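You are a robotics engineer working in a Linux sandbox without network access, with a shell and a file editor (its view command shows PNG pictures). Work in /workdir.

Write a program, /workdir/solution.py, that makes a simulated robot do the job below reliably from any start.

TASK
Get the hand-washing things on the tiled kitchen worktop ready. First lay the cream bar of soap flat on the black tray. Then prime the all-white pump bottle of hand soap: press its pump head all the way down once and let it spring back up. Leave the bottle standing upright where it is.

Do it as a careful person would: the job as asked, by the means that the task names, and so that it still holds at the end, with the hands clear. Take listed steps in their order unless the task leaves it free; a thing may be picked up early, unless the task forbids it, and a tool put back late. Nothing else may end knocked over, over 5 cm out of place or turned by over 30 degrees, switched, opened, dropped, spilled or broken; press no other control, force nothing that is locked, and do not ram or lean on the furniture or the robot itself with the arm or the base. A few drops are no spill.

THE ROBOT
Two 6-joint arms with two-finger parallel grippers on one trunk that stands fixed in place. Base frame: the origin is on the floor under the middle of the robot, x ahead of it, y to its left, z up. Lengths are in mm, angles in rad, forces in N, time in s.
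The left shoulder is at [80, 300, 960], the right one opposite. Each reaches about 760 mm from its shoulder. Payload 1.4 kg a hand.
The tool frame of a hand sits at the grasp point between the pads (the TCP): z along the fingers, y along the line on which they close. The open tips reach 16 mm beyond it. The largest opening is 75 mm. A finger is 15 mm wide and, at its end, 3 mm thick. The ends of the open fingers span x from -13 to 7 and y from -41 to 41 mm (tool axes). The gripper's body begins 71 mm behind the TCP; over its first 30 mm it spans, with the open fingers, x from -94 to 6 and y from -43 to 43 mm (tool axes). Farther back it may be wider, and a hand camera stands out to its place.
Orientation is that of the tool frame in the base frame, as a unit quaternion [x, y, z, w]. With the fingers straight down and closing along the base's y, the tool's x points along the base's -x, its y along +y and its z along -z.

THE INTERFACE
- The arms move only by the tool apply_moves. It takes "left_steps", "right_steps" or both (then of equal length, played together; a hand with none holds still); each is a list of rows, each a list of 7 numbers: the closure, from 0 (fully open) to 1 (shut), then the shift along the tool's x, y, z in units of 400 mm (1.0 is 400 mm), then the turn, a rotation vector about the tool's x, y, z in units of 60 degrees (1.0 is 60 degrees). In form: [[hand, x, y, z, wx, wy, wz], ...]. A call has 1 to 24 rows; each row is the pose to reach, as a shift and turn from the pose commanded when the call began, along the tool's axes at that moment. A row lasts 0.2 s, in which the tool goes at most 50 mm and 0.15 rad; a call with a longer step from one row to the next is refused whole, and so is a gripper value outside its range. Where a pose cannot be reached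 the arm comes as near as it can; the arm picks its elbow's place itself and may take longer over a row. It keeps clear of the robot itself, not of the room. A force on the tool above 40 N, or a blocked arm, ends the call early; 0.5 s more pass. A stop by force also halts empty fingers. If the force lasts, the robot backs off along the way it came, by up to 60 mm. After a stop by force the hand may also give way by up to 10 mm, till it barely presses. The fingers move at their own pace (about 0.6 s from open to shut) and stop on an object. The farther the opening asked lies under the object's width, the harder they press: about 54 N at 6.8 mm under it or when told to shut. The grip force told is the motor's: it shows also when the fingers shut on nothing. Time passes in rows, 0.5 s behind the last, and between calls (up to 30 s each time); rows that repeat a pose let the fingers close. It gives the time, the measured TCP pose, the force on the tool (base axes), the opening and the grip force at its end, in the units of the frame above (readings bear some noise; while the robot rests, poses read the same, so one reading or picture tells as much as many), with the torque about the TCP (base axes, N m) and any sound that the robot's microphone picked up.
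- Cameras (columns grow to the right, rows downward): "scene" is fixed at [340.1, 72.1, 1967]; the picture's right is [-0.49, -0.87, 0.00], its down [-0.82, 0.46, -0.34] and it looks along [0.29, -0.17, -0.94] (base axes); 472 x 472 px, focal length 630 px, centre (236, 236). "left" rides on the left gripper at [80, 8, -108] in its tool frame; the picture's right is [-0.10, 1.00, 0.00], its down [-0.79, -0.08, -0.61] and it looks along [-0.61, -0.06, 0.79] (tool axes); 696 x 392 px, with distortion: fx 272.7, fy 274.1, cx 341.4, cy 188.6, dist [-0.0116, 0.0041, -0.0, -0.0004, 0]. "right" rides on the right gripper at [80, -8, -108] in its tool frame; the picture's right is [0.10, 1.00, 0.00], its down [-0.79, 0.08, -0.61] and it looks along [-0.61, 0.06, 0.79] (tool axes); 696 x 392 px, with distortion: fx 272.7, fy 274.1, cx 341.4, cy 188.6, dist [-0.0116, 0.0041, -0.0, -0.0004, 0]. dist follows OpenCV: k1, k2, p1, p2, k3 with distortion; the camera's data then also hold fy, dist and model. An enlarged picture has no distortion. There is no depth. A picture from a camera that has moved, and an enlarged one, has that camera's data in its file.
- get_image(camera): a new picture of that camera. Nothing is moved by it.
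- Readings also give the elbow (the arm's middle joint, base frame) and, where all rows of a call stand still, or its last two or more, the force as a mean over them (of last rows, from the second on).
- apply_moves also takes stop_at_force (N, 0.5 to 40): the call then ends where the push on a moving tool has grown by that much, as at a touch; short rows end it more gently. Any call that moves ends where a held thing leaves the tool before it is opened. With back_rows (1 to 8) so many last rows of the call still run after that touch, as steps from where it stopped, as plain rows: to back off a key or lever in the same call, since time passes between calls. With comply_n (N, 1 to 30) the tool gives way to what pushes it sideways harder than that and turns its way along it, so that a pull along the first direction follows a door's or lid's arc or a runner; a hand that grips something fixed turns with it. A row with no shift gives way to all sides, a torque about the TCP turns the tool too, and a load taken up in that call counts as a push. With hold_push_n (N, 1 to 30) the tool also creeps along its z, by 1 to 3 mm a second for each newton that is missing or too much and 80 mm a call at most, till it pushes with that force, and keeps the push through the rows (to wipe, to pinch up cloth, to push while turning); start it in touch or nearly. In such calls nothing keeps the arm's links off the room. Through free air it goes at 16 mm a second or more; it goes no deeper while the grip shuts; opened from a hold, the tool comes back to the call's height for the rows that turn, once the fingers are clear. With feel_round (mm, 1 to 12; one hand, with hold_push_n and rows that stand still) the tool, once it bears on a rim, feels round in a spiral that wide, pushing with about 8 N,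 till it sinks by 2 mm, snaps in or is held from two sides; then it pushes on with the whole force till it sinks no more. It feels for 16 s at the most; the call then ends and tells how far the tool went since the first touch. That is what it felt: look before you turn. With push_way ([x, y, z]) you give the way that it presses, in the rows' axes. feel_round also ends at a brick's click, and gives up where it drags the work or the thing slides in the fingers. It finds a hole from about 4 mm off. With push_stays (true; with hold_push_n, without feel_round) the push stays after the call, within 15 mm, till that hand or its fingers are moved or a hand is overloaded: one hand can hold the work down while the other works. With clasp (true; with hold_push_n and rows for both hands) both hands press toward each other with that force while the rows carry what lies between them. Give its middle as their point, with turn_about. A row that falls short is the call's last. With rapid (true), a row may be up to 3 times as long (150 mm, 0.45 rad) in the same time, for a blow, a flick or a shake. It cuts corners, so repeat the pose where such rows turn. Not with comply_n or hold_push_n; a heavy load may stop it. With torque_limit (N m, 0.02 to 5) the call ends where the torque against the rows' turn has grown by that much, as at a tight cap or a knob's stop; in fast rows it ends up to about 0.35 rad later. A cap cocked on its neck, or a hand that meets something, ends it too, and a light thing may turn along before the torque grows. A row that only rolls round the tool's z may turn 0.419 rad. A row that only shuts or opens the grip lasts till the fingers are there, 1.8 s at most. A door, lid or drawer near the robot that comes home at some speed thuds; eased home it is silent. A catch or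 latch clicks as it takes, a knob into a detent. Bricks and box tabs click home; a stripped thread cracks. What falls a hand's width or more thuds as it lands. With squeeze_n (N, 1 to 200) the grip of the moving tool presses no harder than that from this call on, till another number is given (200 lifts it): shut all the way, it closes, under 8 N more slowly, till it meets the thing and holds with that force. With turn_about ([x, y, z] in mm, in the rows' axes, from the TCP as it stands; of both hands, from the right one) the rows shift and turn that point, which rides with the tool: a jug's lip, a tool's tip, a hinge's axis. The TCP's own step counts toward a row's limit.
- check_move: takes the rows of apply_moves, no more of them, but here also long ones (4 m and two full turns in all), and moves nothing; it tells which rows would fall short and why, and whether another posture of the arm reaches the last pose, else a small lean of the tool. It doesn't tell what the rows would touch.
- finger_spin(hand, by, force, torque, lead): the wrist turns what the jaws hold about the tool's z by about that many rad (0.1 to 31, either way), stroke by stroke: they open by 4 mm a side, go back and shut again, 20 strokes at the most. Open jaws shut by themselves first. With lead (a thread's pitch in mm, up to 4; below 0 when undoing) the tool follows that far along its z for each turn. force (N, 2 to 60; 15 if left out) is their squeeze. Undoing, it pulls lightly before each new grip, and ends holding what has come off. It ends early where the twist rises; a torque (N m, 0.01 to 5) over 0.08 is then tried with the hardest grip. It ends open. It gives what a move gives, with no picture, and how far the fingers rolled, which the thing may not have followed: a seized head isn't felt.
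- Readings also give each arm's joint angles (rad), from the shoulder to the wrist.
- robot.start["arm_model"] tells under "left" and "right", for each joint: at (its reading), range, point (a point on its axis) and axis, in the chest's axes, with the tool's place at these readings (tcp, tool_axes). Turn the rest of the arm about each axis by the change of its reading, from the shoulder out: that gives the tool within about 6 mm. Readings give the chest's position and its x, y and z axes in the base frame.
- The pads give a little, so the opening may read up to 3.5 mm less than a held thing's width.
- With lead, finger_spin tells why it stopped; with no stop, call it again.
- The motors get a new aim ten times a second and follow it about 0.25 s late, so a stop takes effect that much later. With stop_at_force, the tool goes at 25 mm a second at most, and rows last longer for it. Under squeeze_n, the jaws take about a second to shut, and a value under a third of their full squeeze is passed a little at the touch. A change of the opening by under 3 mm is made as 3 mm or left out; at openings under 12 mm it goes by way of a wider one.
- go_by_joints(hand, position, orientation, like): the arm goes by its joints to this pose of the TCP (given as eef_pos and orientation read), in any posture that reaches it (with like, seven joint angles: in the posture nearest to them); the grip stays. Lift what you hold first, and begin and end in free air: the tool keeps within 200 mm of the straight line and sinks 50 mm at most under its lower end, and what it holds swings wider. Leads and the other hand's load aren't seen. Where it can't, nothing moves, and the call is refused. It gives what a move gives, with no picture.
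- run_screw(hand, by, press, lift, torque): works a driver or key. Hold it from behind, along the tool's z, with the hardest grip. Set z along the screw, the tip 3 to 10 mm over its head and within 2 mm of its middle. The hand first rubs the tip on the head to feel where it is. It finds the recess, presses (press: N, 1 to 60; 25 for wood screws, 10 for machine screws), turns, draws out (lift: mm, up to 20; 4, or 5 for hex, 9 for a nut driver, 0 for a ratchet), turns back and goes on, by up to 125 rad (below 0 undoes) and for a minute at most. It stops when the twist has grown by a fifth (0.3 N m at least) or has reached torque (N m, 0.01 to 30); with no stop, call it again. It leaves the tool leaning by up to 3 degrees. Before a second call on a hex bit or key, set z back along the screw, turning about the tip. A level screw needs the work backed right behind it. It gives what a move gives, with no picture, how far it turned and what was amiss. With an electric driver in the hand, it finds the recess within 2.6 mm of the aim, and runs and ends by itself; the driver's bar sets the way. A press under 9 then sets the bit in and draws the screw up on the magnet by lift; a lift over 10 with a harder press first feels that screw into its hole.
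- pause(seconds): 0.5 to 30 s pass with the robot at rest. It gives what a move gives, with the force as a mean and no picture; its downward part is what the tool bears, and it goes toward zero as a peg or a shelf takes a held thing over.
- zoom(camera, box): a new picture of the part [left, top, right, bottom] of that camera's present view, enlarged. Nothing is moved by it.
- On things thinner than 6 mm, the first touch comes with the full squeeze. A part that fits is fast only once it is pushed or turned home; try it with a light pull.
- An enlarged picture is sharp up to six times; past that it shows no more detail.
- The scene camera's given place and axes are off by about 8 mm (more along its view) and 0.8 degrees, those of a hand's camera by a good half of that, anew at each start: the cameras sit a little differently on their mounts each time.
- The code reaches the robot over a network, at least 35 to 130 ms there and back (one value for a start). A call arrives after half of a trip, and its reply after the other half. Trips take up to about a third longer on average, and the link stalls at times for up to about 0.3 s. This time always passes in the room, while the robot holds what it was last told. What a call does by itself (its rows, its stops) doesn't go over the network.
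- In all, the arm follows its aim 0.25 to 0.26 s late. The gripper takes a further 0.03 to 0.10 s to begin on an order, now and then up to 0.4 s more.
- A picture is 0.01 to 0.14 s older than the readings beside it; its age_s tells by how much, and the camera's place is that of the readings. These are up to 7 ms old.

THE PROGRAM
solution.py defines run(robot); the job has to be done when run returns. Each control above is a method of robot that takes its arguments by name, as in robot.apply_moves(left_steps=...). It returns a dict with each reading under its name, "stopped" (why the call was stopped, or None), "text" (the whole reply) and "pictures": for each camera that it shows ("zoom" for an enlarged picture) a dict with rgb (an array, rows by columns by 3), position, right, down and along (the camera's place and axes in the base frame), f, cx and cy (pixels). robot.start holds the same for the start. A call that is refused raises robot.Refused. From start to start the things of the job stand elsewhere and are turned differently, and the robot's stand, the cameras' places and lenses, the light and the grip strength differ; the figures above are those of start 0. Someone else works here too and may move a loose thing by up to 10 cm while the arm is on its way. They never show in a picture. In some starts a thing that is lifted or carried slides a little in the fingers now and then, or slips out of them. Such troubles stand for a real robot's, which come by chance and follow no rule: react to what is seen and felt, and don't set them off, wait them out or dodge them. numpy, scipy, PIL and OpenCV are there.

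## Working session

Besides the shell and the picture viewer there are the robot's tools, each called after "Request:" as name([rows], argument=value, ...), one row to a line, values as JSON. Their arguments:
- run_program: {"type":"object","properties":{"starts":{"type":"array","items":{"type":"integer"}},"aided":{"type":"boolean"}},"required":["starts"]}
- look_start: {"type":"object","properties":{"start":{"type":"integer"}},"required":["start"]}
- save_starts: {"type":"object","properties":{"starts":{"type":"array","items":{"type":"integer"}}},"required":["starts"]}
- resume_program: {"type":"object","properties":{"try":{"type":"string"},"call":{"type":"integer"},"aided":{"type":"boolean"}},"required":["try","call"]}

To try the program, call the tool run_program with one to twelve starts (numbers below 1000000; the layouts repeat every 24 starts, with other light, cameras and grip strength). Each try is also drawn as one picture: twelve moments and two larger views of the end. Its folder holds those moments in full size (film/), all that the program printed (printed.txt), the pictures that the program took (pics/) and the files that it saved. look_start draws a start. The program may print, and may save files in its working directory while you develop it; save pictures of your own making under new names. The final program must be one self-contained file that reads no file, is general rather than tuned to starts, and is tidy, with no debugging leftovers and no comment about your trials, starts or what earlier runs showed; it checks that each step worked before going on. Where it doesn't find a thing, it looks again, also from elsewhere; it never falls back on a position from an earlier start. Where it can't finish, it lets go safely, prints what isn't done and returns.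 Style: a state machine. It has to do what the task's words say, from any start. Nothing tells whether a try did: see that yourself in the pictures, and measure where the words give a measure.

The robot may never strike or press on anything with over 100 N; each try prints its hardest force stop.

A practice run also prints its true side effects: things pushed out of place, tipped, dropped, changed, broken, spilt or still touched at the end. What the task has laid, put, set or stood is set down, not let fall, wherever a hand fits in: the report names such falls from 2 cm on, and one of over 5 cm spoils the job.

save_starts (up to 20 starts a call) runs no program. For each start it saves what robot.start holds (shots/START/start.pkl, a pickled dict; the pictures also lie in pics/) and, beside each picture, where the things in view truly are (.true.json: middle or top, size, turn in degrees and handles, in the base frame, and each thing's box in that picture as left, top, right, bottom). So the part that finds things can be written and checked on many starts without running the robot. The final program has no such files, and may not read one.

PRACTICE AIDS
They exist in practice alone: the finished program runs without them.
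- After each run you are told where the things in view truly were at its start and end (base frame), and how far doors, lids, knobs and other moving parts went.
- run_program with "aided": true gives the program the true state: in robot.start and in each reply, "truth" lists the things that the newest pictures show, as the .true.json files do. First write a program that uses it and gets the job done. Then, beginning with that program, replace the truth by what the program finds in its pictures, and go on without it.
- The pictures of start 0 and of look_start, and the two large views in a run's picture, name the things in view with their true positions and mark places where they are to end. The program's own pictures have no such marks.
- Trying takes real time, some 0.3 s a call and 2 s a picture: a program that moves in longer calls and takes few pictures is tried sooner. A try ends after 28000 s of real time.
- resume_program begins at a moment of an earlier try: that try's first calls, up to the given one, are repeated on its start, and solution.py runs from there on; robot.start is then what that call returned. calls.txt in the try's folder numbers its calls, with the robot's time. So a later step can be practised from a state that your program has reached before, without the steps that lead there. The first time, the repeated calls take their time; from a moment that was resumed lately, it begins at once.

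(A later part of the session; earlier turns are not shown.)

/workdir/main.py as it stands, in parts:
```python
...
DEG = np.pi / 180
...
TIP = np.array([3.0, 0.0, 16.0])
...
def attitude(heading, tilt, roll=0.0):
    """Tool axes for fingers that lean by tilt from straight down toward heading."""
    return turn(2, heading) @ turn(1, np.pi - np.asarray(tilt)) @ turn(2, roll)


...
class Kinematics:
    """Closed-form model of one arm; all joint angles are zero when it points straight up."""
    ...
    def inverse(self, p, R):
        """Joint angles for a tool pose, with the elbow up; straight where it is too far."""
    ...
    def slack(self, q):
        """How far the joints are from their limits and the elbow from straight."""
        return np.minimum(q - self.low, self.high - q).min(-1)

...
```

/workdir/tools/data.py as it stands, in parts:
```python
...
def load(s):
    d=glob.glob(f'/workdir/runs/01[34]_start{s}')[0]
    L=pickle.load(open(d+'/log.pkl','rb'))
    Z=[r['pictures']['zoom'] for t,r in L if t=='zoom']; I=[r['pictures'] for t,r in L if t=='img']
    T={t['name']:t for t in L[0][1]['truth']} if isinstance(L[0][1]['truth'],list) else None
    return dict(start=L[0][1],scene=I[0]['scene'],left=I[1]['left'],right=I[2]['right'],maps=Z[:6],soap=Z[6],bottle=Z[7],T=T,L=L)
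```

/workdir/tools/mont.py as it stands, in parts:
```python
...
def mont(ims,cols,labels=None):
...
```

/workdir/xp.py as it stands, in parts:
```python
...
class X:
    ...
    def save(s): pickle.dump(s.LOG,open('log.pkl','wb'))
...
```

```bash
cd /workdir && cat parts/p2_vision.py
```

```text
# ---------------------------------------------------------------- pictures

def blur(image, sigma):
    return cv2.GaussianBlur(image, (0, 0), sigma)


def sample(image, uv):
    """The image's values at these pixel places."""
    flat = np.reshape(uv, (-1, 2)).astype(np.float32)
    maps = np.resize(flat, (-(-len(flat) // 256), 256, 2))
    values = cv2.remap(image, maps, None, cv2.INTER_LINEAR, borderMode=cv2.BORDER_REPLICATE)
    return values.reshape((-1,) + image.shape[2:])[:len(flat)].reshape(uv.shape[:-1] + image.shape[2:])


class View:
    """A picture with its camera. Its tones are brightness, blueness and redness, as logarithms."""

    def __init__(self, picture):
        r, g, b = np.moveaxis(np.log(picture['rgb'].astype(np.float32) + 12), -1, 0)
        self.tones = np.dstack([(r + g) / 2, b - (r + g) / 2, r - g])
        self.size = np.array(r.shape[::-1])
        self.p = np.array(picture['position'], float)
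        self.R = Rotation.from_matrix(np.c_[picture['right'], picture['down'], picture['along']]).as_matrix()
        self.focal = np.array([picture['f'], picture.get('fy', picture['f'])])
        self.centre = np.array([picture['cx'], picture['cy']]) - 0.5
        self.k1, self.k2 = picture.get('dist', (0, 0))[:2]

    def moved(self, p, R):
        view = copy.copy(self)
        view.p, view.R = p, R
        return view

    def stretch(self, xy):
        r2 = np.minimum((xy ** 2).sum(-1, keepdims=True), 4)
        return 1 + self.k1 * r2 + self.k2 * r2 ** 2

    def project(self, points):
        d = (points - self.p) @ self.R
        xy = d[..., :2] / np.maximum(d[..., 2:], 1)
        return xy * self.stretch(xy) * self.focal + self.centre

    def ray(self, uv):
        xy = (uv - self.centre) / self.focal
        xy = xy / self.stretch(xy)
        return np.concatenate([xy, np.ones_like(xy[..., :1])], -1) @ self.R.T

    def shows(self, uv):
        return ((uv > 1) & (uv < self.size - 2)).all(-1)

    def scale(self, point):
        """Pixels to a millimetre at this point."""
        return self.focal[0] / np.linalg.norm(point - self.p)

    def plan(self, points):
        """The tones at these points, and which of them are in view."""
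        uv = self.project(points)
        return sample(self.tones, uv), self.shows(uv)


def ground(step, z):
    """A grid over the part of the worktop that matters."""
    x, y = np.meshgrid(np.arange(420, 1080, step), np.arange(-560, 440, step), indexing='ij')
    return np.dstack([x, y, np.full(x.shape, z)])


def stencil(half, corner, yaw, step, grow=0.0):
    """The cells of a plan that a rounded rectangle covers, grown by some millimetres."""
    n = int((np.hypot(*half) + 30) / step)
    cells = np.dstack(np.meshgrid(*2 * [np.arange(-n, n + 1) * step], indexing='ij'))
    return (outside(local([0, 0, yaw], cells), half, corner) < grow).astype(np.float32)


def mean_under(image, mask):
    return cv2.filter2D(image, -1, mask / mask.sum(), borderType=cv2.BORDER_REPLICATE)


def peaks(scores, points, yaws, count, apart):
    """The best (score, place) pairs in plans of scores, one plan for each yaw."""
    best, which = np.max(scores, 0), np.argmax(scores, 0)
    best[(points[..., 0] < FRONT) | (points[..., 0] > BACK)] = -np.inf
    places = []
    for _ in range(count):
        cell = np.unravel_index(best.argmax(), best.shape)
        places.append((best[cell], np.r_[points[cell][:2], yaws[which[cell]]]))
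        best[np.linalg.norm(points - points[cell], axis=-1) < apart] = -np.inf
    return places


# ---------------------------------------------------------------- finding things

def block(half, corner, low, high, bevel):
    """The corner points of an upright block with rounded edges."""
    rings = []
    for angle in np.radians([0, 45, 90]):
        inset, rise = bevel * (1 - np.cos(angle)), bevel * (1 - np.sin(angle))
        rings += [outline(half - inset, max(corner - inset, 0), z) for z in (low + rise, high - rise)]
    return np.concatenate(rings)


def drum(radius, low, high):
    return np.concatenate([outline(np.full(2, radius), radius, z, steps=6) for z in (low, high)])


SOAP_SHAPE = [block(SOAP_HALF, SOAP_CORNER, 0, SOAP_HEIGHT, 9)]
TRAY_SHAPE = [outline(TRAY_HALF - 0.8, TRAY_CORNER, TRAY_RIM - TOP - 2)]
BOTTLE_SHAPE = [
    block(BOTTLE_HALF, 7, 0, BOTTLE_HEIGHT, 5),
    drum(13.5, BOTTLE_HEIGHT + 10, BOTTLE_HEIGHT + 24),
    drum(PUMP_RADIUS, PUMP_HEIGHT - 11, PUMP_HEIGHT),
]


def silhouette(view, shape, place, base):
    """Pixels along the outline of a thing made of convex parts, and their outward normals."""
    hulls = []
    for part in shape:
        corners = view.project(placed(place, part) + base * UP).astype(np.float32)
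        corners = cv2.convexHull(corners, clockwise=False)[:, 0]
        sides = np.roll(corners, -1, 0) - corners
        lengths = np.linalg.norm(sides, axis=1) + 1e-6
        hulls.append((corners, sides, lengths, sides[:, ::-1] * [1, -1] / lengths[:, None]))
    points, normals = [], []
    for hull, count in zip(hulls, (96, 32, 32, 32)):
        corners, sides, lengths, outward = hull
        ends = np.cumsum(lengths)
        along = (np.arange(count) + 0.5) / count * ends[-1]
        k = np.searchsorted(ends, along)
        uv = corners[k] + sides[k] * (1 - (ends[k] - along) / lengths[k])[:, None]
        seen = view.shows(uv)
        for other in hulls:
            if other is not hull:
                seen &= ((uv[:, None] - other[0]) * other[3]).sum(-1).max(1) > 0
        points.append(uv[seen])
        normals.append(outward[k][seen])
    return np.concatenate(points), np.concatenate(normals)


def fit_outline(view, shape, guesses, base, merit, spread=(5, 5, 0.1, 0)):
    """The (x, y, yaw) and base height near the guesses at which the outline has most merit.

    merit(inner, outer) judges the tones on the two sides of the outline. Gives them and the merit.
    """
    spread = np.array(spread, float)
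    free = np.flatnonzero(spread)
    scale = view.scale(np.r_[guesses[0][:2], base])
    states = [np.r_[guess, base] for guess in guesses]
    for gap, keep, share in ((3.5, 3, 1.0), (1.2, 1, 0.3)):
        gap = max(gap * scale, 1.3)
        tones = blur(view.tones, gap / 1.5)

        def loss(step, start):
            state = start.copy()
            state[free] += step * spread[free] * share
            uv, normals = silhouette(view, shape, state[:3], state[3])
            if len(uv) < 20:
                return 0.0
            return -np.mean(merit(sample(tones, uv - gap * normals), sample(tones, uv + gap * normals)))

        simplex = np.vstack([np.zeros(len(free)), np.eye(len(free))])
        fits = []
        for state in sorted(states, key=lambda s: loss(simplex[0], s))[:keep]:
            found = minimize(loss, simplex[0], (state,), 'Nelder-Mead',
                             options=dict(initial_simplex=simplex, xatol=0.06, fatol=1))
            state[free] += found.x * spread[free] * share
            fits.append((found.fun, state))
        least, state = min(fits, key=lambda fit: fit[0])
        states = [state]
    return state[:3], state[3], -least


def contrast(inner, outer):
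    """How clearly two sets of tones differ, from 0 to 1."""
    return np.tanh(np.linalg.norm((inner - outer) * [5, 10, 10], axis=-1))


def tray_places(view):
    """Likely places of the tray: a dark rectangle with a bright surround."""
    points = ground(4.0, TRAY_RIM)
    tones, seen = view.plan(points)
    dark = np.where(seen, tones[..., 0] < np.percentile(tones[seen, 0], 85) - 0.85, 0.5).astype(np.float32)
    yaws = np.arange(0, 180, 4) * DEG
    scores = []
    for yaw in yaws:
        core, inner, outer = (stencil(TRAY_HALF, TRAY_CORNER, yaw, 4.0, grow) for grow in (-25, 0, 20))
        scores.append(mean_under(dark, core) + mean_under(dark, inner - core) - 2 * mean_under(dark, outer - inner))
    return peaks(scores, points, yaws, 2, 80)


def fit_tray(view, guess, rise=0):
    """The tray's place near the guess, the height it seems to stand at, and a merit."""
    return fit_outline(view, TRAY_SHAPE, [guess], TOP, lambda inner, outer: np.tanh((outer - inner)[:, 0]),
                       (5, 5, 0.04, rise))


def tile_tones(view):
    """The usual brightness of the tiles, their usual blueness and that of the white ones."""
    tones = view.tones[::4, ::4].reshape(-1, 3)
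    tones = tones[tones[:, 0] > np.percentile(tones[:, 0], 92) - 0.3]
    return np.median(tones[:, 0]), np.median(tones[:, 1]), np.percentile(tones[:, 1], 95)


def soap_places(view):
    """Likely places of the soap: a bright patch of one even colour, as yellow as most tiles."""
    bright, usual, _ = tile_tones(view)
    points = ground(2.0, TOP + SOAP_HEIGHT - 5)
    rows, columns = np.nonzero(view.shows(view.project(points)))
    points = points[rows.min():rows.max() + 1, columns.min():columns.max() + 1]
    tones, seen = view.plan(points)
    tones = blur(tones, 0.8)
    yaws = np.arange(0, 180, 15) * DEG
    scores = []
    for yaw in yaws:
        mask = stencil(SOAP_HALF, SOAP_CORNER, yaw, 2.0, -4)
        mean = mean_under(tones, mask)
        spread = np.sqrt(np.maximum(mean_under(tones ** 2, mask) - mean ** 2, 0))
        odd = np.maximum(np.abs(mean[..., 1] - usual + 0.02) - 0.08, 0) + np.maximum(bright - 0.1 - mean[..., 0], 0) / 3
        scores.append(-(spread @ [0.1, 1, 0.5]) - 0.3 * odd - 0.2 * mean_under(1 - seen.astype(np.float32), mask))
    return peaks(scores, points, yaws, 2, 50)


def fit_soap(view, guess, base, shift=5.0):
    """The soap's place near the guess, and a merit: one even colour within a clear outline."""
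    def merit(inner, outer):
        usual = np.median(inner, 0)
        uneven = np.abs(inner[:, 1] - usual[1]) / 0.1 + 3 * np.maximum(usual[0] - inner[:, 0] - 0.3, 0)
        return contrast(inner, outer) - np.tanh(uneven ** 2)

    steps = [-1, 0, 1]
    guesses = guess + np.transpose(combinations(steps, steps, steps)) * [shift, shift, 0.15]
    place, _, merit = fit_outline(view, SOAP_SHAPE, guesses, base, merit)
    top = np.transpose(combinations(np.arange(-28, 29, 4), np.arange(-15, 16, 3), [base + SOAP_HEIGHT - 2]))
    blue = view.plan(placed(place, top))[0][:, 1]
    return place, merit - 10 * np.percentile(np.abs(blue - np.median(blue)), 80)


def bottle_places(view, tray):
    """Likely places of the bottle: a white upright block, looked for on the tray first."""
    bright, _, white = tile_tones(view)
    tones = blur(view.tones, 0.8)
    whiteness = np.exp(-(np.minimum(tones[..., 1] - white + 0.03, 0) / 0.09) ** 2) * (tones[..., 0] > bright - 0.8)
    points = ground(5.0, TRAY_FLOOR)
    ring = level(np.arange(10) * np.pi / 5)
    heights = np.linspace(0, BOTTLE_HEIGHT, 6)[:, None, None] * UP

    def white_at(offsets):
        uv = view.project(points[:, :, None] + offsets.reshape(-1, 3))
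        return (sample(whiteness.astype(np.float32), uv) * view.shows(uv)).mean(-1)

    on_tray = outside(local(tray, points), TRAY_HALF, TRAY_CORNER) < -25
    score = white_at(heights + 20 * ring) - 0.6 * white_at(heights + 48 * ring) + 0.3 * on_tray
    return peaks([score], points, [0.0], 5, 60)


def fit_bottle(view, guess, base):
    """The bottle's place near the guess, and a merit: whiter or brighter than what lies behind."""
    def merit(inner, outer):
        return np.tanh(np.maximum((inner - outer) @ [1, 4, 0], 0))

    steps = [-6, 0, 6]
    guesses = np.transpose(combinations(steps, steps, np.arange(0, 90, 15) * DEG)) + guess * [1, 1, 0]
    place, _, merit = fit_outline(view, BOTTLE_SHAPE, guesses, base, merit)
    return place, merit
```

```bash
cd /workdir && cat parts/p3_tiles.py && cat xp.py && cat solution.py && ls runs | tail -50
```

```text
class Tiles:
    """The worktop's tile pattern as seen from above; it tells where a hand's camera truly is."""
    STEP = 1.5
    PATCH = 15

    def __init__(self, views):
        self.points = ground(self.STEP, TOP)
        self.pattern = np.zeros(self.points.shape[:2], np.float32)
        self.seen = np.zeros(self.pattern.shape, bool)
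        tiled = np.zeros(self.pattern.shape, np.uint8)
        for view in views:
            tones, seen = view.plan(self.points)
            bright, usual, _ = tile_tones(view)
            self.pattern[seen] = self.detail(tones[..., 1], seen)[seen]
            tiled[seen] = ((tones[..., 0] > bright - 0.5) & (tones[..., 2] < 0.25))[seen]
            self.seen |= seen
        tiled = cv2.morphologyEx(tiled, cv2.MORPH_CLOSE, np.ones((9, 9), np.uint8))
        self.tiled = cv2.morphologyEx(tiled, cv2.MORPH_OPEN, np.ones((15, 15), np.uint8))
        self.room_map = cv2.distanceTransform(self.tiled, cv2.DIST_L2, 5) * self.STEP

    def detail(self, blue, seen):
        weight = seen.astype(np.float32)
        fine, coarse = (blur(blue * weight, size / self.STEP) / np.maximum(blur(weight, size / self.STEP), 1e-3)
                        for size in (1.5, 10))
        return (fine - coarse) * weight

    def room(self, points):
        """How far these points lie inside the tiled top, away from sink, hob, tray and edge."""
        return sample(self.room_map, ((points[..., :2] - self.points[0, 0, :2]) / self.STEP)[..., ::-1])

    def in_sight(self, view, points):
        """Which points of the worktop a hand's camera sees from near and steeply enough."""
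        d = points - view.p
        near = np.hypot(d[..., 0], d[..., 1]) < min(330, 5.5 * (view.p[2] - TOP))
        return near & (d @ view.R[:, 2] > 20) & view.shows(view.project(points))

    def matches(self, view, search):
        """Where patches of the picture fall on the worktop, and where they are in the pattern."""
        half, n = self.PATCH, int(search / self.STEP)
        seen = self.in_sight(view, self.points)
        detail = self.detail(view.plan(self.points)[0][..., 1], seen)
        whole = cv2.blur(seen.astype(np.float32), (2 * half + 1,) * 2, borderType=cv2.BORDER_CONSTANT) > 0.9
        pattern = np.pad(self.pattern, n)
        pairs = []
        for i, j in np.argwhere(whole[::11, ::11]) * 11:
            patch = detail[i - half:i + half + 1, j - half:j + half + 1]
            if patch.shape != (2 * half + 1,) * 2 or patch.std() < 0.008:
                continue
            area = pattern[i - half:i + half + 1 + 2 * n, j - half:j + half + 1 + 2 * n]
            likeness = cv2.matchTemplate(area, patch, cv2.TM_CCOEFF_NORMED)
            a, b = np.unravel_index(likeness.argmax(), likeness.shape)
            if likeness[a, b] > 0.55 and 0 < a < 2 * n and 0 < b < 2 * n:
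                before, peak, after = np.transpose([likeness[a - 1:a + 2, b], likeness[a, b - 1:b + 2]])
                shift = np.array([a, b]) - n + 0.5 * (before - after) / np.minimum(before - 2 * peak + after, -1e-6)
                pairs.append((self.points[i, j], self.points[i, j] + np.r_[shift * self.STEP, 0]))
        return np.reshape(pairs, (-1, 2, 3)).transpose(1, 0, 2)

    @staticmethod
    def resect(view, expected, seen_at, truly_at, tolerance):
        """The view moved so that most patches fall on their places, and how many of them do."""
        rays = (seen_at - view.p) @ view.R
        rng = np.random.default_rng(0)

        def misses(p, R):
            d = rays @ R.T
            return (p + d * (TOP - p[2]) / np.minimum(d[:, 2:], -1e-3) - truly_at)[:, :2]

        agree, pose = np.zeros(len(rays), bool), None
        for _ in range(250 if len(rays) >= 6 else 0):
            k = rng.choice(len(rays), 3, replace=False)
            _, turns, shifts = cv2.solveP3P(truly_at[k] - view.p, rays[k, :2] / rays[k, 2:], np.eye(3), None,
                                            cv2.SOLVEPNP_AP3P)
            for r, t in zip(turns, shifts):
                R = cv2.Rodrigues(r)[0].T
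                p = view.p - R @ t.ravel()
                if np.linalg.norm(p - expected.p) < 70 and np.trace(R.T @ expected.R) > 1 + 2 * np.cos(13 * DEG):
                    near = np.linalg.norm(misses(p, R), axis=1) < tolerance
                    if near.sum() > agree.sum():
                        agree, pose = near, (p, R)
        if agree.sum() < 6:
            return view, 0

        def nudged(v):
            return pose[0] + v[:3], matrix(v[3:] / 150) @ pose[1]

        best = least_squares(lambda v: misses(*nudged(v))[agree].ravel(), np.zeros(6), loss='soft_l1',
                             f_scale=tolerance / 4)
        return view.moved(*nudged(best.x)), agree.sum()

    def locate(self, expected):
        """The view from where it was truly taken, or None if too few tiles are known again."""
        for pitch, rise in (0, 0), (4, 0), (-4, 0), (0, -15), (0, 15), (4, -15), (-4, 15), (8, 0), (-8, 0):
            view = expected.moved(expected.p + rise * UP, expected.R @ turn(0, pitch * DEG))
            for search, tolerance in (50, 5), (14, 3), (6, 1.5):
                seen_at, truly_at = self.matches(view, search)
                view, count = self.resect(view, expected, seen_at, truly_at, tolerance)
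                if not count:
                    break
            if count >= max(20, 0.5 * len(seen_at)):
                return view
        return None


def find_fingertips(view, expected):
    """The pixels of the two open fingertips near where they are expected, or None."""
    tips = []
    for u, v in np.rint(expected).astype(int):
        window = blur(view.tones[v - 40:v + 60, u - 45:u + 45], 0.7)
        brightness = window[..., 0]
        finger, behind = np.percentile(brightness[-25:], 10), np.median(brightness[:25])
        dark = (np.exp(brightness) < (np.exp(finger) + np.exp(behind)) / 2 - 8).astype(np.uint8)
        _, labels, stats, _ = cv2.connectedComponentsWithStats(dark)
        reaching = np.setdiff1d(labels[-1], 0)
        if behind - finger < 0.5 or not len(reaching):
            return None
        rows, columns = np.nonzero(labels == max(reaching, key=lambda k: stats[k, cv2.CC_STAT_AREA]))
        widths = np.bincount(rows - rows.min())
        if rows.min() == 0 or len(widths) < 25 or not (3 <= widths[4] <= 14 and 10 <= widths[20] <= 26):
            return None
        tips.append([u - 45 + columns[rows < rows.min() + 4].mean(), v - 40 + rows.min()])
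    return np.array(tips)
import pickle,numpy as np
from kin import *
np.set_printoptions(precision=2,suppress=True,linewidth=200)
class X:
    def __init__(s,robot):
        s.r=robot; s.last=dict(robot.start); s.LOG=[('start',robot.start)]
        s.K={h:Kin(robot.start,h) for h in('left','right')}; s.cl={'left':0,'right':0}
    def up(s,tag,r,h=None):
        s.LOG.append((tag,r)); s.last.update({k:v for k,v in r.items() if k!='pictures'})
        if h: say(tag,r['stopped'],r['clock'],r[h+'_eef_pos'],'tilt %.1f'%np.degrees(np.arccos(-s.pose(h)[1][2,2])),'F',r[h+'_force'],r.get(h+'_mean force',''),'op',r[h+'_opening'],[k+str(r[k]) for k in r if 'reach' in k or 'sound' in k])
        return r
    def pose(s,h): return np.array(s.last[h+'_eef_pos']),Rot.from_quat(s.last[h+'_orientation']).as_matrix()
    def go(s,h,p,R):
        return s.up('go',s.r.go_by_joints(hand=h,position=list(map(float,p)),orientation=Rot.from_matrix(R).as_quat().tolist()),h)
    def move(s,h,p,R=None,step=30,cl=None,hold=0,**kw):
        p0,R0=s.pose(h); R=R0 if R is None else R
        if cl is not None: s.cl[h]=cl
        d=R0.T@(np.array(p)-p0); w=Rot.from_matrix(R0.T@R).as_rotvec()
        n=int(max(1,np.ceil(np.linalg.norm(d)/step),np.ceil(np.linalg.norm(w)/0.12)))
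        rows=[[s.cl[h],*(d*k/n/400),*(w*k/n/(np.pi/3))] for k in list(range(1,n+1))+[n]*hold]
        return s.up('move',s.r.apply_moves(**{h+'_steps':[[float(v) for v in r] for r in rows]},**kw),h)
    def shift(s,h,d,**kw): return s.move(h,s.pose(h)[0]+d,**kw)
    def img(s,c): return s.up('img',s.r.get_image(camera=c))['pictures'][c]
    def zoom(s,c,box): return s.up('zoom',s.r.zoom(camera=c,box=[float(b) for b in box]))['pictures']['zoom']
    def zoomat(s,p,half):
        c=s.r.start['pictures']['scene']; u=proj(c,p); hw=half*c['f']/((np.array(p)-c['position'])@c['along'])
        u=np.clip(u,hw,472-hw)
        return s.zoom('scene',[u[0]-hw,u[1]-hw,u[0]+hw,u[1]+hw])
    def save(s): pickle.dump(s.LOG,open('log.pkl','wb'))
def proj(c,p):
    d=np.asarray(p,float)-c['position']; z=d@c['along']
    return np.stack([c['cx']+c['f']*(d@c['right'])/z,c['cy']+c.get('fy',c['f'])*(d@c['down'])/z],-1)
def truth(r,name):
    t=r.get('truth')
    if isinstance(t,dict):
        t=[x for v in t.values() for x in (v if isinstance(v,list) else v.get('things',[]) if isinstance(v,dict) else [])]
    for x in t or []:
        if x['name']==name: return x
def azim(h,p): return np.degrees(np.arctan2(p[1]-(300 if h=='left' else -300),p[0]-60))
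def say(*a):
    with open('trace.txt','a') as f: print(*a,file=f)
KP=np.array([80,80,80,10,10,10.])*1000
def pressrows(x,h,forces,pt=(4,0,12.),cl=1,drop=None):
    K=x.K[h]; q=np.array(x.last[h+'_joint angles'])[J]; p0,R0,P,A=K.chain(q)
    c=p0+R0@pt; Jv=np.cross(A,c-P); rows=[]
    for i,F in enumerate(forces):
        d=0 if drop is None else drop[i]
        qq=K.ik(p0-[0,0,d],R0,q)[0] if d else q
        p,R=K.fk(qq+Jv@[0,0,-F]/KP)
        rows.append([cl,*map(float,R0.T@(p-p0)/400),*map(float,Rot.from_matrix(R0.T@R).as_rotvec()/(np.pi/3))])
    return rows
def extra(r): return [l for l in r['text'].split('\n') if not l.startswith(('left_','right_','chest','clock','stops')) and 'allow a turn' not in l]
def pathrows(x,h,items,pt=(4,0,14.),cl=1):
    """items: (shift, force down)"""
    K=x.K[h]; q=np.array(x.last[h+'_joint angles'])[J]; p0,R0=K.fk(q); rows=[]
    for d,F in items:
        q=K.ik(p0+d,R0,q)[0]; p,R,P,A=K.chain(q); Jv=np.cross(A,p+R@pt-P)
        p,R=K.fk(q+Jv@[0,0,-F]/KP)
        rows.append([cl,*map(float,R0.T@(p-p0)/400),*map(float,Rot.from_matrix(R0.T@R).as_rotvec()/(np.pi/3))])
    return rows
import sys
sys.path.insert(0,'/workdir')
from xp import *
import importlib.util
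def run(robot):
    x=X(robot)
    rows=[[0,0,0,-k*20/400,0,0,0] for k in (1,2,3,4)]
    x.up('lift',robot.apply_moves(left_steps=rows,right_steps=rows))
    for h,s in(('left',1),('right',-1)):
        az=s*10; p=np.array([60+310*np.cos(np.radians(az)),s*300+310*np.sin(np.radians(az)),1000])
        x.go(h,p,pose(az,35))
    x.img('scene'); x.img('left'); x.img('right')
    for cx in(620,820):
        for cy in(-270,-30,210): x.zoomat([cx,cy,880],150)
    c=truth(robot.start,'bar of soap')['centre']; x.zoomat(c,80)
    c=np.array(truth(robot.start,'hand soap pump')['handles'][0])-[0,0,70]; x.zoomat(c,90)
    x.save()
003_start0
004_start0
005_start0
006_start0
007_start0
007_start17
007_start22
008_start0
009_start0
010_start0
011_start0
012_start0
013_start0
013_start1
013_start10
013_start11
013_start2
013_start3
013_start4
013_start5
013_start6
013_start7
013_start8
013_start9
014_start12
014_start13
014_start14
014_start15
014_start16
014_start17
014_start18
014_start19
014_start20
014_start21
014_start22
014_start23
```

View /workdir/start0/pics/000_scene.png

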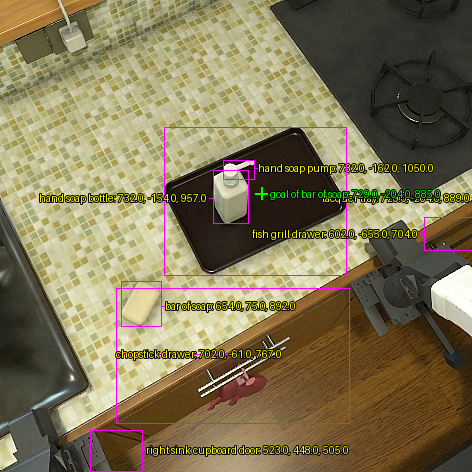

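```bash
cd /workdir && cat tools/data.py tools/mont.py tools/vtest.py | head -120; ls tools; ls runs/013_start0 runs/013_start0/pics runs/012_start0; cat runs/013_start0/trace.txt; python -c "
import pickle
L=pickle.load(open('runs/013_start0/log.pkl','rb'))
print(L[1][1]['text'])
print(L[1][1].keys())
print(L[2][1]['text'])
print(L[2][1].keys())
print(L[0][1]['arm_model']['right']['range'])
print(L[0][1]['truth'])
"
```

```text
import pickle,glob,numpy as np
def load(s):
    d=glob.glob(f'/workdir/runs/01[34]_start{s}')[0]
    L=pickle.load(open(d+'/log.pkl','rb'))
    Z=[r['pictures']['zoom'] for t,r in L if t=='zoom']; I=[r['pictures'] for t,r in L if t=='img']
    T={t['name']:t for t in L[0][1]['truth']} if isinstance(L[0][1]['truth'],list) else None
    return dict(start=L[0][1],scene=I[0]['scene'],left=I[1]['left'],right=I[2]['right'],maps=Z[:6],soap=Z[6],bottle=Z[7],T=T,L=L)
import pickle,sys,numpy as np,cv2
def mont(ims,cols,labels=None):
    h=max(i.shape[0] for i in ims); w=max(i.shape[1] for i in ims)
    rows=(len(ims)+cols-1)//cols
    M=np.zeros((rows*h,cols*w,3),np.uint8)
    for k,i in enumerate(ims):
        i=np.ascontiguousarray(i).copy()
        if labels: cv2.putText(i,str(labels[k]),(4,18),0,0.6,(255,0,255),2)
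        M[k//cols*h:k//cols*h+i.shape[0],k%cols*w:k%cols*w+i.shape[1]]=i
    return M
def save(n,rgb): cv2.imwrite(n,cv2.cvtColor(rgb,cv2.COLOR_RGB2BGR))
import sys,time; sys.path[:0]=['/workdir','/workdir/tools']
from main import *; from data import *; from mont import *
np.set_printoptions(precision=1,suppress=True,linewidth=200)
def draw(pic,view,shape,place,base,col=(255,0,0)):
    im=pic if isinstance(pic,np.ndarray) else pic['rgb'].copy()
    for u in silhouette(view,shape,place,base)[0]: cv2.circle(im,tuple(int(round(x)) for x in u),1,col,-1)
    return im
if __name__=='__main__':
  A=[];B=[]
  for s in range(24):
    d=load(s); v=View(d['scene']); T=d['T']; t0=time.time()
    tr,mt=fit_tray(v,tray_places(v)[0]); t1=time.time()
    sp=soap_places(v); vs=View(d['soap']); so,ms,fl=fit_soap(vs,sp[0],TOP); t2=time.time()
    bp=bottle_places(v); vb=View(d['bottle']); bo,mb=fit_bottle(vb,bp[0],TRAY_FLOOR); t3=time.time()
    tt=T['lacquer tray']; ts=T['bar of soap']; hb=np.array(T['hand soap pump']['handles'][0][:2]); sp_=np.array(T['hand soap pump']['centre'][:2])-hb
    e=tr[:2]-tt['centre'][:2]
    print(s,'tray',e,'%.1f %.2f'%(half_turns(tr[2]-tt['yaw']*DEG)/DEG,mt),'| soap',so[:2]-ts['centre'][:2]-e,so[:2]-sp[0][:2],'%.1f %.2f %.3f'%(half_turns(so[2]-ts['yaw']*DEG)/DEG,ms,fl),'| bottle',bo[:2]-hb-e,bo[:2]-bp[0][:2],'%.0f %.2f'%(((bo[2]-tt["yaw"]*DEG)/DEG+45)%90-45,mb),np.array([t1-t0,t2-t1,t3-t2]))
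    rs=lambda i: cv2.resize(i,(300,300),interpolation=cv2.INTER_AREA)
    A.append(rs(draw(d['soap'],vs,SOAP_SHAPE,so,TOP))); B.append(draw(d['bottle'],vb,BOTTLE_SHAPE,bo,TRAY_FLOOR)[60:440,60:440])
  save('view/a.png',mont(A,6)); save('view/b.png',mont(B[:12],4))
data.py
fitjoint.py
mont.py
regtest.py
vtest.py
runs/012_start0:
calls.txt
film
film.png
log.pkl
pics
printed.txt
solution.py
trace.txt

runs/013_start0:
calls.txt
film
film.png
log.pkl
pics
printed.txt
solution.py
trace.txt

runs/013_start0/pics:
000_left.json
000_left.png
000_right.json
000_right.png
000_scene.json
000_scene.png
004_scene.json
004_scene.png
005_left.json
005_left.png
006_right.json
006_right.png
007_zoom.json
007_zoom.png
008_zoom.json
008_zoom.png
009_zoom.json
009_zoom.png
010_zoom.json
010_zoom.png
011_zoom.json
011_zoom.png
012_zoom.json
012_zoom.png
013_zoom.json
013_zoom.png
014_zoom.json
014_zoom.png
go None 2.6 [366.0, 353.6, 999.3] tilt 34.3 F [3.6, -0.2, 2.6]  op 74.9 []
go None 3.8 [367.5, -354.8, 998.1] tilt 35.2 F [3.3, 0.5, 1.2]  op 74.9 []
clock: 1.4
left_eef_pos: [395.5, 299.4, 965.8]
left_orientation: [0.006, 1.0, 0.005, -0.005]
left_force: [-1.1, 0.4, -2.7]
left_torque: [-0.01, -0.05, 0.0]
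left_opening: 74.9
left_finger_force: 0.0
left_joint angles: [0.007, 0.428, 0.0, 1.361, 1.361, 1.581, -0.005]
left_elbow: [189.9, 299.0, 1200.0]
right_eef_pos: [396.6, -301.9, 962.6]
right_orientation: [-0.002, 1.0, -0.002, -0.005]
right_force: [-0.1, -0.4, -2.2]
right_torque: [0.04, -0.03, 0.04]
right_opening: 74.9
right_finger_force: 0.0
right_joint angles: [-0.003, 0.433, 0.0, 1.367, 1.351, 1.574, -0.007]
right_elbow: [190.9, -300.0, 1200.0]
left joints allow a turn about the tool's z of: [2.094, -2.094]
right joints allow a turn about the tool's z of: [2.094, -2.094]
chest position: [0.0, -0.0, 959.8]
chest axes: [[1.0, 0.0, 0.0], [0.0, 1.0, 0.0], [0.0, 0.0, 1.0]]
dict_keys(['stopped', 'text', 'clock', 'left_eef_pos', 'left_orientation', 'left_force', 'left_torque', 'left_opening', 'left_finger_force', 'left_joint angles', 'left_elbow', 'right_eef_pos', 'right_orientation', 'right_force', 'right_torque', 'right_opening', 'right_finger_force', 'right_joint angles', 'right_elbow', "left joints allow a turn about the tool's z of", "right joints allow a turn about the tool's z of", 'chest position', 'chest axes', 'truth', 'pictures'])
clock: 2.6
left_eef_pos: [366.0, 353.6, 999.3]
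left_orientation: [-0.079, 0.952, 0.025, 0.294]
left_force: [3.6, -0.2, 2.6]
left_torque: [0.02, 0.07, 0.0]
left_opening: 74.9
left_finger_force: 0.1
left_joint angles: [-0.173, -0.23, 0.0, 2.021, 0.754, 1.569, -0.007]
left_elbow: [20.0, 292.9, 1216.9]
right_eef_pos: [396.7, -301.9, 962.7]
right_orientation: [-0.002, 1.0, -0.002, -0.005]
right_force: [1.2, -0.1, -1.5]
right_torque: [-0.02, -0.04, 0.02]
right_opening: 74.9
right_finger_force: 0.0
right_joint angles: [-0.003, 0.433, 0.0, 1.367, 1.351, 1.574, -0.007]
right_elbow: [190.9, -300.0, 1200.0]
chest position: [0.0, -0.0, 959.8]
chest axes: [[1.0, 0.0, 0.0], [0.0, 1.0, 0.0], [0.0, 0.0, 1.0]]
dict_keys(['stopped', 'text', 'clock', 'left_eef_pos', 'left_orientation', 'left_force', 'left_torque', 'left_opening', 'left_finger_force', 'left_joint angles', 'left_elbow', 'right_eef_pos', 'right_orientation', 'right_force', 'right_torque', 'right_opening', 'right_finger_force', 'right_joint angles', 'right_elbow', 'chest position', 'chest axes', 'truth', 'pictures'])
[[-2.58309, 3.01942], [-1.53589, 2.05949], [0.0, 0.0], [0.03491, 3.05433], [-1.53589, 1.53589], [0.03491, 3.10669], [-2.05949, 2.05949]]
[{'name': 'bar of soap', 'centre': [654.0, 75.0, 892.0], 'size': [75.0, 48.0, 24.0], 'yaw': -56.0, 'tilt': 0, 'foot_top_z': [880.0, 904.0]}, {'name': 'tea tray', 'top': [729.0, -204.0, 885.0], 'size': [290.0, 190.0], 'yaw': 86.0}, {'name': 'hand soap pump', 'centre': [732.0, -162.0, 1050.0], 'handles': [[732.0, -154.0, 1057.0]], 'moves': 'slides', 'axis': [0.0, 0.0, -1.0], 'now': -0.0, 'shut_open': [0.0, 13.0]}, {'name': 'left burner knob', 'centre': [507.0, -430.0, 780.0], 'handles': [[500.0, -430.0, 780.0]], 'moves': 'turns', 'axis': [1.0, 0.0, 0.0], 'pivot': [515.0, -430.0, 780.0], 'now': -0.0, 'shut_open': [0.0, 150.0]},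 {'name': 'rear burner knob', 'centre': [507.0, -430.0, 700.0], 'handles': [[500.0, -430.0, 700.0]], 'moves': 'turns', 'axis': [1.0, 0.0, 0.0], 'pivot': [515.0, -430.0, 700.0], 'now': 0.0, 'shut_open': [0.0, 150.0]}, {'name': 'lacquer tray', 'centre': [729.0, -204.0, 889.0], 'size': [300.0, 200.0, 18.0], 'yaw': 86.0, 'tilt': 0, 'foot_top_z': [880.0, 898.0]}, {'name': 'hand soap bottle', 'centre': [732.0, -154.0, 957.0], 'size': [50.0, 50.0, 144.0], 'yaw': -3.0, 'tilt': 0, 'foot_top_z': [885.0, 1029.0]}, {'name': 'chopstick drawer', 'centre': [702.0, -61.0, 767.0], 'handles': [[482.0, -40.0, 785.0]], 'moves': 'slides', 'axis': [-1.0, 0.0, 0.0], 'now': 0.0, 'shut_open': [0.0, 400.0]}, {'name': 'right sink cupboard door', 'centre': [523.0, 448.0, 505.0], 'handles': [[482.0, 588.0, 735.0]], 'moves': 'turns', 'axis': [0.0, 0.0, 1.0], 'pivot': [515.0, 255.0, 0.0], 'now': 0.0, 'shut_open': [0.0, 100.0]}, {'name': 'fish grill drawer', 'centre': [602.0, -655.0, 704.0], 'handles': [[487.0, -655.0, 685.0]], 'moves': 'slides', 'axis': [-1.0, 0.0, 0.0], 'now': 0.0, 'shut_open': [0.0, 320.0]}]
```

```bash
cd /workdir && cat > tools/lay.py <<'E'
import sys; sys.path[:0]=['/workdir','/workdir/tools']
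from data import *
import pickle
out=[]
for s in range(24):
    d=load(s);T=d['T'];so=T['bar of soap'];tr=T['lacquer tray'];b=T['hand soap bottle'];p=T['hand soap pump']
    out.append(dict(soap=np.r_[so['centre'][:2],np.radians(so['yaw'])],tray=np.r_[tr['centre'][:2],np.radians(tr['yaw'])],bottle=np.r_[b['centre'][:2],np.radians(b['yaw'])],spout=np.array(p['centre'][:2])-p['handles'][0][:2]))
    c=np.array(so['centre'][:2]);txt=''
    for sy in(300,-300):
        v=c-[60,sy];txt+=' r%3d mis%4d'%(np.hypot(*v),(so['yaw']-np.degrees(np.arctan2(v[1],v[0]))+90)%180-90)
    print(s,'soap %d %d %d'%(*c,so['yaw']),txt,'| tray %d %d %d'%(*tr['centre'][:2],tr['yaw']),'| b %d %d'%tuple(b['centre'][:2]))
pickle.dump(out,open('/workdir/tools/layouts.pkl','wb'))
E
python tools/lay.py; python - <<'E'
import sys; sys.path[:0]=['/workdir','/workdir/tools']
from data import *; from mont import *
ims=[load(s)['right']['rgb'] for s in (0,3)]
import pickle,glob
for r in ('005_start0','007_start17','007_start22','004_start0'):
    try:
        L=pickle.load(open(f'/workdir/runs/{r}/log.pkl','rb'))
        I=[p for t,x in L[1:] for k,p in x.get('pictures',{}).items() if k in('left','right')]
        print(r,len(I)); ims.append(I[len(I)//2]['rgb'])
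    except Exception as e: print(r,e)
save('/workdir/view/a.png',mont(ims,2))
E
```

```text
0 soap 654 75 -56  r635 mis -35 r702 mis -88 | tray 729 -204 86 | b 732 -154
1 soap 548 132 -11  r516 mis   7 r651 mis -52 | tray 726 -115 -106 | b 712 -163
2 soap 627 86 -134  r606 mis  66 r685 mis  11 | tray 636 -260 -77 | b 647 -309
3 soap 633 73 159  r616 mis   0 r683 mis -54 | tray 655 -214 -99 | b 647 -263
4 soap 648 49 23  r639 mis  46 r683 mis  -7 | tray 637 -198 -61 | b 662 -242
5 soap 551 111 147  r526 mis -11 r640 mis -72 | tray 652 -134 30 | b 695 -109
6 soap 663 4 -63  r671 mis -36 r675 mis -89 | tray 630 -183 175 | b 580 -178
7 soap 662 118 -5  r628 mis  11 r732 mis -39 | tray 701 -107 -91 | b 700 -157
8 soap 769 171 -94  r720 mis -83 r851 mis  52 | tray 623 -199 -55 | b 652 -240
9 soap 769 -13 -118  r775 mis  85 r764 mis  39 | tray 644 -248 88 | b 645 -198
10 soap 688 63 122  r671 mis -37 r725 mis -88 | tray 672 -284 111 | b 654 -237
11 soap 679 39 127  r671 mis -30 r705 mis -81 | tray 636 -213 -6 | b 686 -219
12 soap 632 170 79  r586 mis -88 r740 mis  39 | tray 685 -177 114 | b 665 -131
13 soap 658 71 37  r640 mis  57 r703 mis   5 | tray 687 -121 -180 | b 637 -121
14 soap 765 109 -111  r730 mis  84 r815 mis  38 | tray 699 -100 -10 | b 748 -108
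15 soap 587 75 114  r573 mis -42 r646 mis  78 | tray 742 -166 110 | b 725 -119
16 soap 623 64 139  r610 mis -18 r670 mis -73 | tray 739 -241 87 | b 742 -191
17 soap 576 88 91  r557 mis -66 r645 mis  54 | tray 783 -122 -117 | b 760 -166
18 soap 627 -74 -48  r679 mis -14 r610 mis -69 | tray 653 -277 -177 | b 603 -280
19 soap 681 184 -147  r631 mis  43 r787 mis  -4 | tray 659 -89 153 | b 615 -67
005_start0 6
007_start17 37
007_start22 37
004_start0 [Errno 2] No such file or directory: '/workdir/runs/004_start0/log.pkl'Traceback (most recent call last):
  File "/workdir/tools/lay.py", line 6, in <module>
    d=load(s);T=d['T'];so=T['bar of soap'];tr=T['lacquer tray'];b=T['hand soap bottle'];p=T['hand soap pump']
                                                                  ~^^^^^^^^^^^^^^^^^^^^
KeyError: 'hand soap bottle'
```

View /workdir/view/a.png

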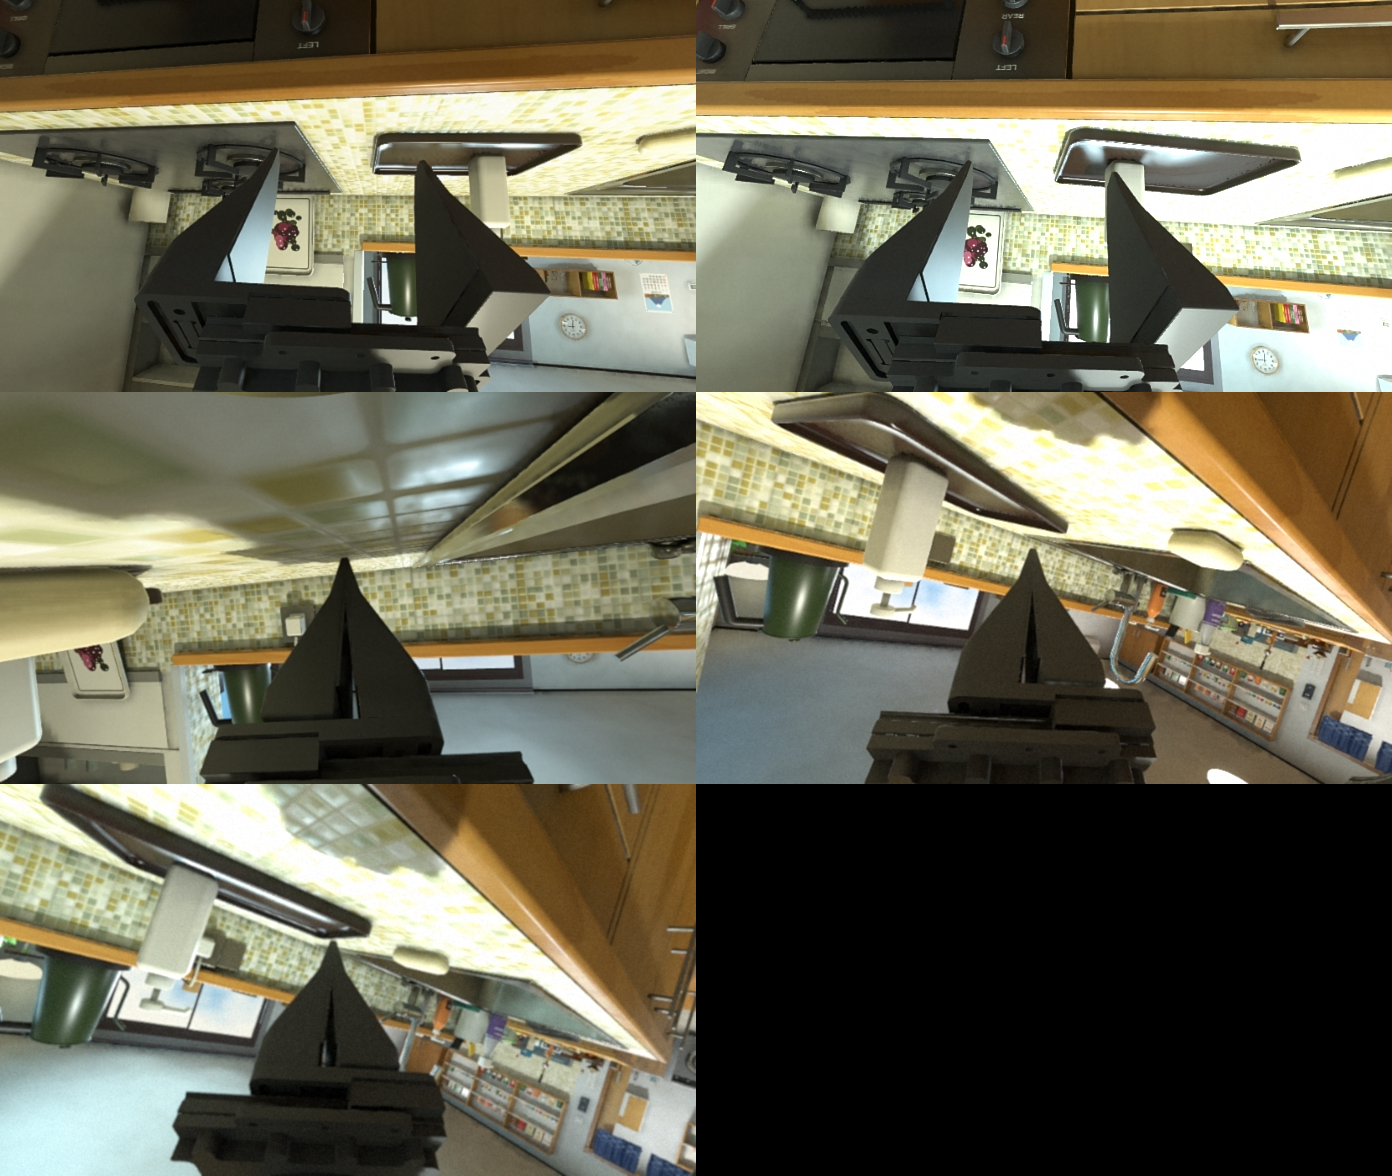

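```bash
cd /workdir && for r in 008_start0 009_start0 010_start0 011_start0 012_start0; do echo == $r; grep -n "hold_push\|push_stays\|stop_at\|comply" runs/$r/solution.py | cut -c1-170; tail -7 runs/$r/trace.txt | cut -c1-260; done; grep -ln "hold_push" runs/00[1-7]*/solution.py
```

```text
== 008_start0
18:        r=x.shift(h,[0,0,0],hold=9,hold_push_n=22,push_way=(x.pose(h)[1].T@[0,0,-1]).tolist()); x.img(h); say('   pump',truth(x.last,'hand soap pump')['now'],truth(x.l
move stopped in row 10 (right hand): the arm was blocked (hand on something outside); the commanded pose is now the measured one 34.9 [753.4, -150.0, 1010.2] tilt 101.2 F [1.7, 1.1, -0.5] [-0.48, -0.19, 4.47] op 0.0 []
   pump -0.0 5 [-0.02, -0.05, 0.01] [0.213, 0.958, 0.0, 1.283, -0.866, 1.573, 0.003]
['clock: 34.9', "right joints allow a turn about the tool's z of: [1.92, -1.92]", 'stops so far: 5', 'stopped in row 10 (right hand): the arm was blocked (hand on something outside); the commanded pose is now the measured one']
move stopped in row 10 (right hand): the arm was blocked (hand on something outside); the commanded pose is now the measured one 38.0 [751.7, -149.5, 1009.1] tilt 109.6 F [1.1, 0.6, -0.9] [-2.49, -0.29, 4.48] op 0.0 []
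   pump -0.0 4 [0.05, -0.12, -0.03] [0.215, 1.037, 0.0, 1.288, -1.096, 1.569, 0.003]
['clock: 38.0', "right joints allow a turn about the tool's z of: [1.92, -1.92]", 'stops so far: 6', 'stopped in row 10 (right hand): the arm was blocked (hand on something outside); the commanded pose is now the measured one']
move None 40.7 [755.4, -147.8, 1112.9] tilt 108.0 F [-4.6, -1.9, -2.9]  op 0.0 []
== 009_start0
go None 2.7 [603.0, -183.4, 1081.4] tilt 81.6 F [6.5, 1.0, 1.4]  op 0.0 []
move None 4.3 [739.8, -152.9, 1084.7] tilt 82.3 F [-8.7, -2.4, -2.8]  op 0.0 []
move None 6.5 [744.9, -153.0, 1062.8] tilt 82.7 F [-0.1, 0.6, 1.1] [-1.24, 0.11, 1.42] op 0.0 []
move None 8.4 [745.2, -152.7, 1039.5] tilt 82.2 F [0.6, 0.5, 2.0] [1.91, 0.38, 2.38] op 0.0 []
press None 13.8 [747.7, -151.9, 1038.6] tilt 83.5 F [3.8, 0.9, -1.4]  op 0.0 []
[]
move None 15.2 [747.5, -151.8, 1055.1] tilt 80.4 F [-0.9, -0.4, -2.7]  op 0.0 []
== 010_start0
18:    seat(); rep(x.up('T2',robot.apply_moves(right_steps=pressrows(x,h,F,drop=np.minimum(13,np.array(F))),stop_at_force=12),h))
move None 33.2 [744.7, -152.0, 1047.3] tilt 82.8 F [6.2, 1.2, 1.0] [8.36, 1.41, 0.99] op 0.0 []
go None 34.1 [740.3, -152.8, 1023.8] tilt 80.1 F [0.5, 0.2, 12.6]  op 0.0 []
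[]
   pump 9.2 {'name': 'hand soap bottle', 'centre': [732.0, -154.0, 957.0], 'size': [50.0, 50.0, 144.0], 'yaw': -4.0, 'tilt': 0, 'foot_top_z': [885.0, 1029.0]}
pause None 35.7 [741.5, -152.9, 1022.8] tilt 80.4 F [-3.4, -1.4, 13.7] [-3.89, -0.82, 13.2] op 0.0 []
[]
   pump 9.4 {'name': 'hand soap bottle', 'centre': [733.0, -153.0, 957.0], 'size': [50.0, 50.0, 144.0], 'yaw': -4.0, 'tilt': 0, 'foot_top_z': [885.0, 1029.0]}
== 011_start0
19:    rep(x.up('T1',robot.apply_moves(right_steps=pressrows(x,h,F,drop=np.minimum(13,np.array(F))),hold_push_n=18,push_way=way,push_stays=True),h))
22:    rep(x.up('T2',robot.apply_moves(right_steps=[[1,0,0,0,0,0,0]]*15,hold_push_n=18,push_way=way,push_stays=True),h))
27:    rep(x.up('T3',robot.apply_moves(right_steps=rows+back,stop_at_force=25,back_rows=3),h))
['stopped in row 15 (right hand): the arm was blocked (hand on something outside); the commanded pose is now the measured one']
   pump 0.0 4
move None 46.8 [735.5, -153.8, 1024.2] tilt 71.0 F [-3.3, -1.1, -1.5] [-7.89, -1.72, -3.57] op 0.0 []
move None 48.5 [751.3, -150.9, 1076.0] tilt 85.5 F [6.8, 0.9, 0.8] [8.24, 2.0, 1.19] op 0.0 []
move None 51.3 [744.4, -153.7, 1042.9] tilt 83.0 F [4.0, 2.0, 1.1] [4.75, 1.61, 0.6] op 0.0 []
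move None 52.3 [743.9, -153.0, 1077.9] tilt 81.6 F [7.6, 1.9, 0.2]  op 0.0 []
move None 53.8 [622.9, -179.2, 1081.3] tilt 81.8 F [2.2, 0.8, -0.6]  op 0.0 []
== 012_start0
go None 55.3 [610.0, 97.4, 974.7] tilt 47.2 F [-9.4, 3.1, -2.1]  op 0.0 []
move None 56.5 [610.7, 93.6, 954.3] tilt 47.3 F [-0.1, 0.7, 2.2] [0.19, -0.75, 1.72] op 0.0 []
move None 58.7 [610.9, 94.6, 927.3] tilt 47.1 F [-5.2, 1.7, 0.5] [-5.21, 1.88, 0.4] op 0.0 []
B None 63.9 [583.1, 104.5, 927.2] tilt 48.4 F [-3.5, 1.1, -0.8]  op 0.0 []
14 {'name': 'bar of soap', 'centre': [628.0, 85.0, 892.0], 'size': [75.0, 48.0, 24.0], 'yaw': -55.0, 'tilt': 0, 'foot_top_z': [880.0, 904.0]}
move None 65.0 [578.3, 106.6, 968.0] tilt 45.2 F [-5.0, 2.1, -3.3]  op 0.0 []
go None 66.0 [451.6, 249.4, 1001.2] tilt 30.4 F [4.6, -1.6, 2.3]  op 0.0 []
```

```bash
cd /workdir && sed -i "s/b=T\['hand soap bottle'\];/b=T.get('hand soap bottle',dict(centre=T['hand soap pump']['handles'][0],yaw=0));/" tools/lay.py && python tools/lay.py | tail -4; python - <<'E'
import sys; sys.path[:0]=['/workdir','/workdir/tools']
from main import *; from data import *
d=load(0); K=Kinematics(d['start'],'right'); print(K.base,K.low,K.high)
for z in (890,1057):
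  for tilt in (50,60,65,70,75,85):
    o=[]
    for roll in (0,30,60,90):
        r=np.arange(500,820,1.); R=attitude(0,tilt*DEG,roll*DEG)
        tip=np.c_[60+r,-300+0*r,z+0*r]; q=K.inverse(tip-R@TIP,R+np.zeros((len(r),3,3)))
        ok=K.slack(q)>0.15; o.append(r[ok].max() if ok.any() else 0)
    print(z,tilt,o)
E
```

```text
20 soap 691 161 72  r646 mis  84 r781 mis  35 | tray 709 -28 12 | b 758 -18
21 soap 626 120 -63  r593 mis -45 r704 mis  80 | tray 633 -220 -155 | b 588 -241
22 soap 688 101 -12  r658 mis   5 r745 mis -44 | tray 794 -136 -77 | b 806 -185
23 soap 635 108 -119  r606 mis  79 r705 mis  25 | tray 670 -145 8 | b 720 -138
[  60.  -300.   959.8] [-2.58309    -1.53589     0.24017101 -1.53589    -1.53588633 -2.05949   ] [3.01942    2.05949    3.05433    1.53589    1.53589367 2.05949   ]
890 50 [np.float64(683.0), np.float64(688.0), np.float64(701.0), np.float64(720.0)]
890 60 [np.float64(723.0), np.float64(727.0), np.float64(737.0), np.float64(751.0)]
890 65 [np.float64(740.0), np.float64(743.0), np.float64(751.0), np.float64(763.0)]
890 70 [np.float64(755.0), np.float64(757.0), np.float64(764.0), np.float64(773.0)]
890 75 [np.float64(768.0), np.float64(769.0), np.float64(774.0), np.float64(780.0)]
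890 85 [np.float64(785.0), np.float64(785.0), np.float64(785.0), np.float64(785.0)]
1057 50 [np.float64(605.0), np.float64(612.0), np.float64(631.0), np.float64(657.0)]
1057 60 [np.float64(659.0), np.float64(664.0), np.float64(680.0), np.float64(702.0)]
1057 65 [np.float64(683.0), np.float64(688.0), np.float64(702.0), np.float64(721.0)]
1057 70 [np.float64(705.0), np.float64(710.0), np.float64(722.0), np.float64(739.0)]
1057 75 [np.float64(725.0), np.float64(729.0), np.float64(739.0), np.float64(753.0)]
1057 85 [np.float64(758.0), np.float64(760.0), np.float64(766.0), np.float64(773.0)]
```

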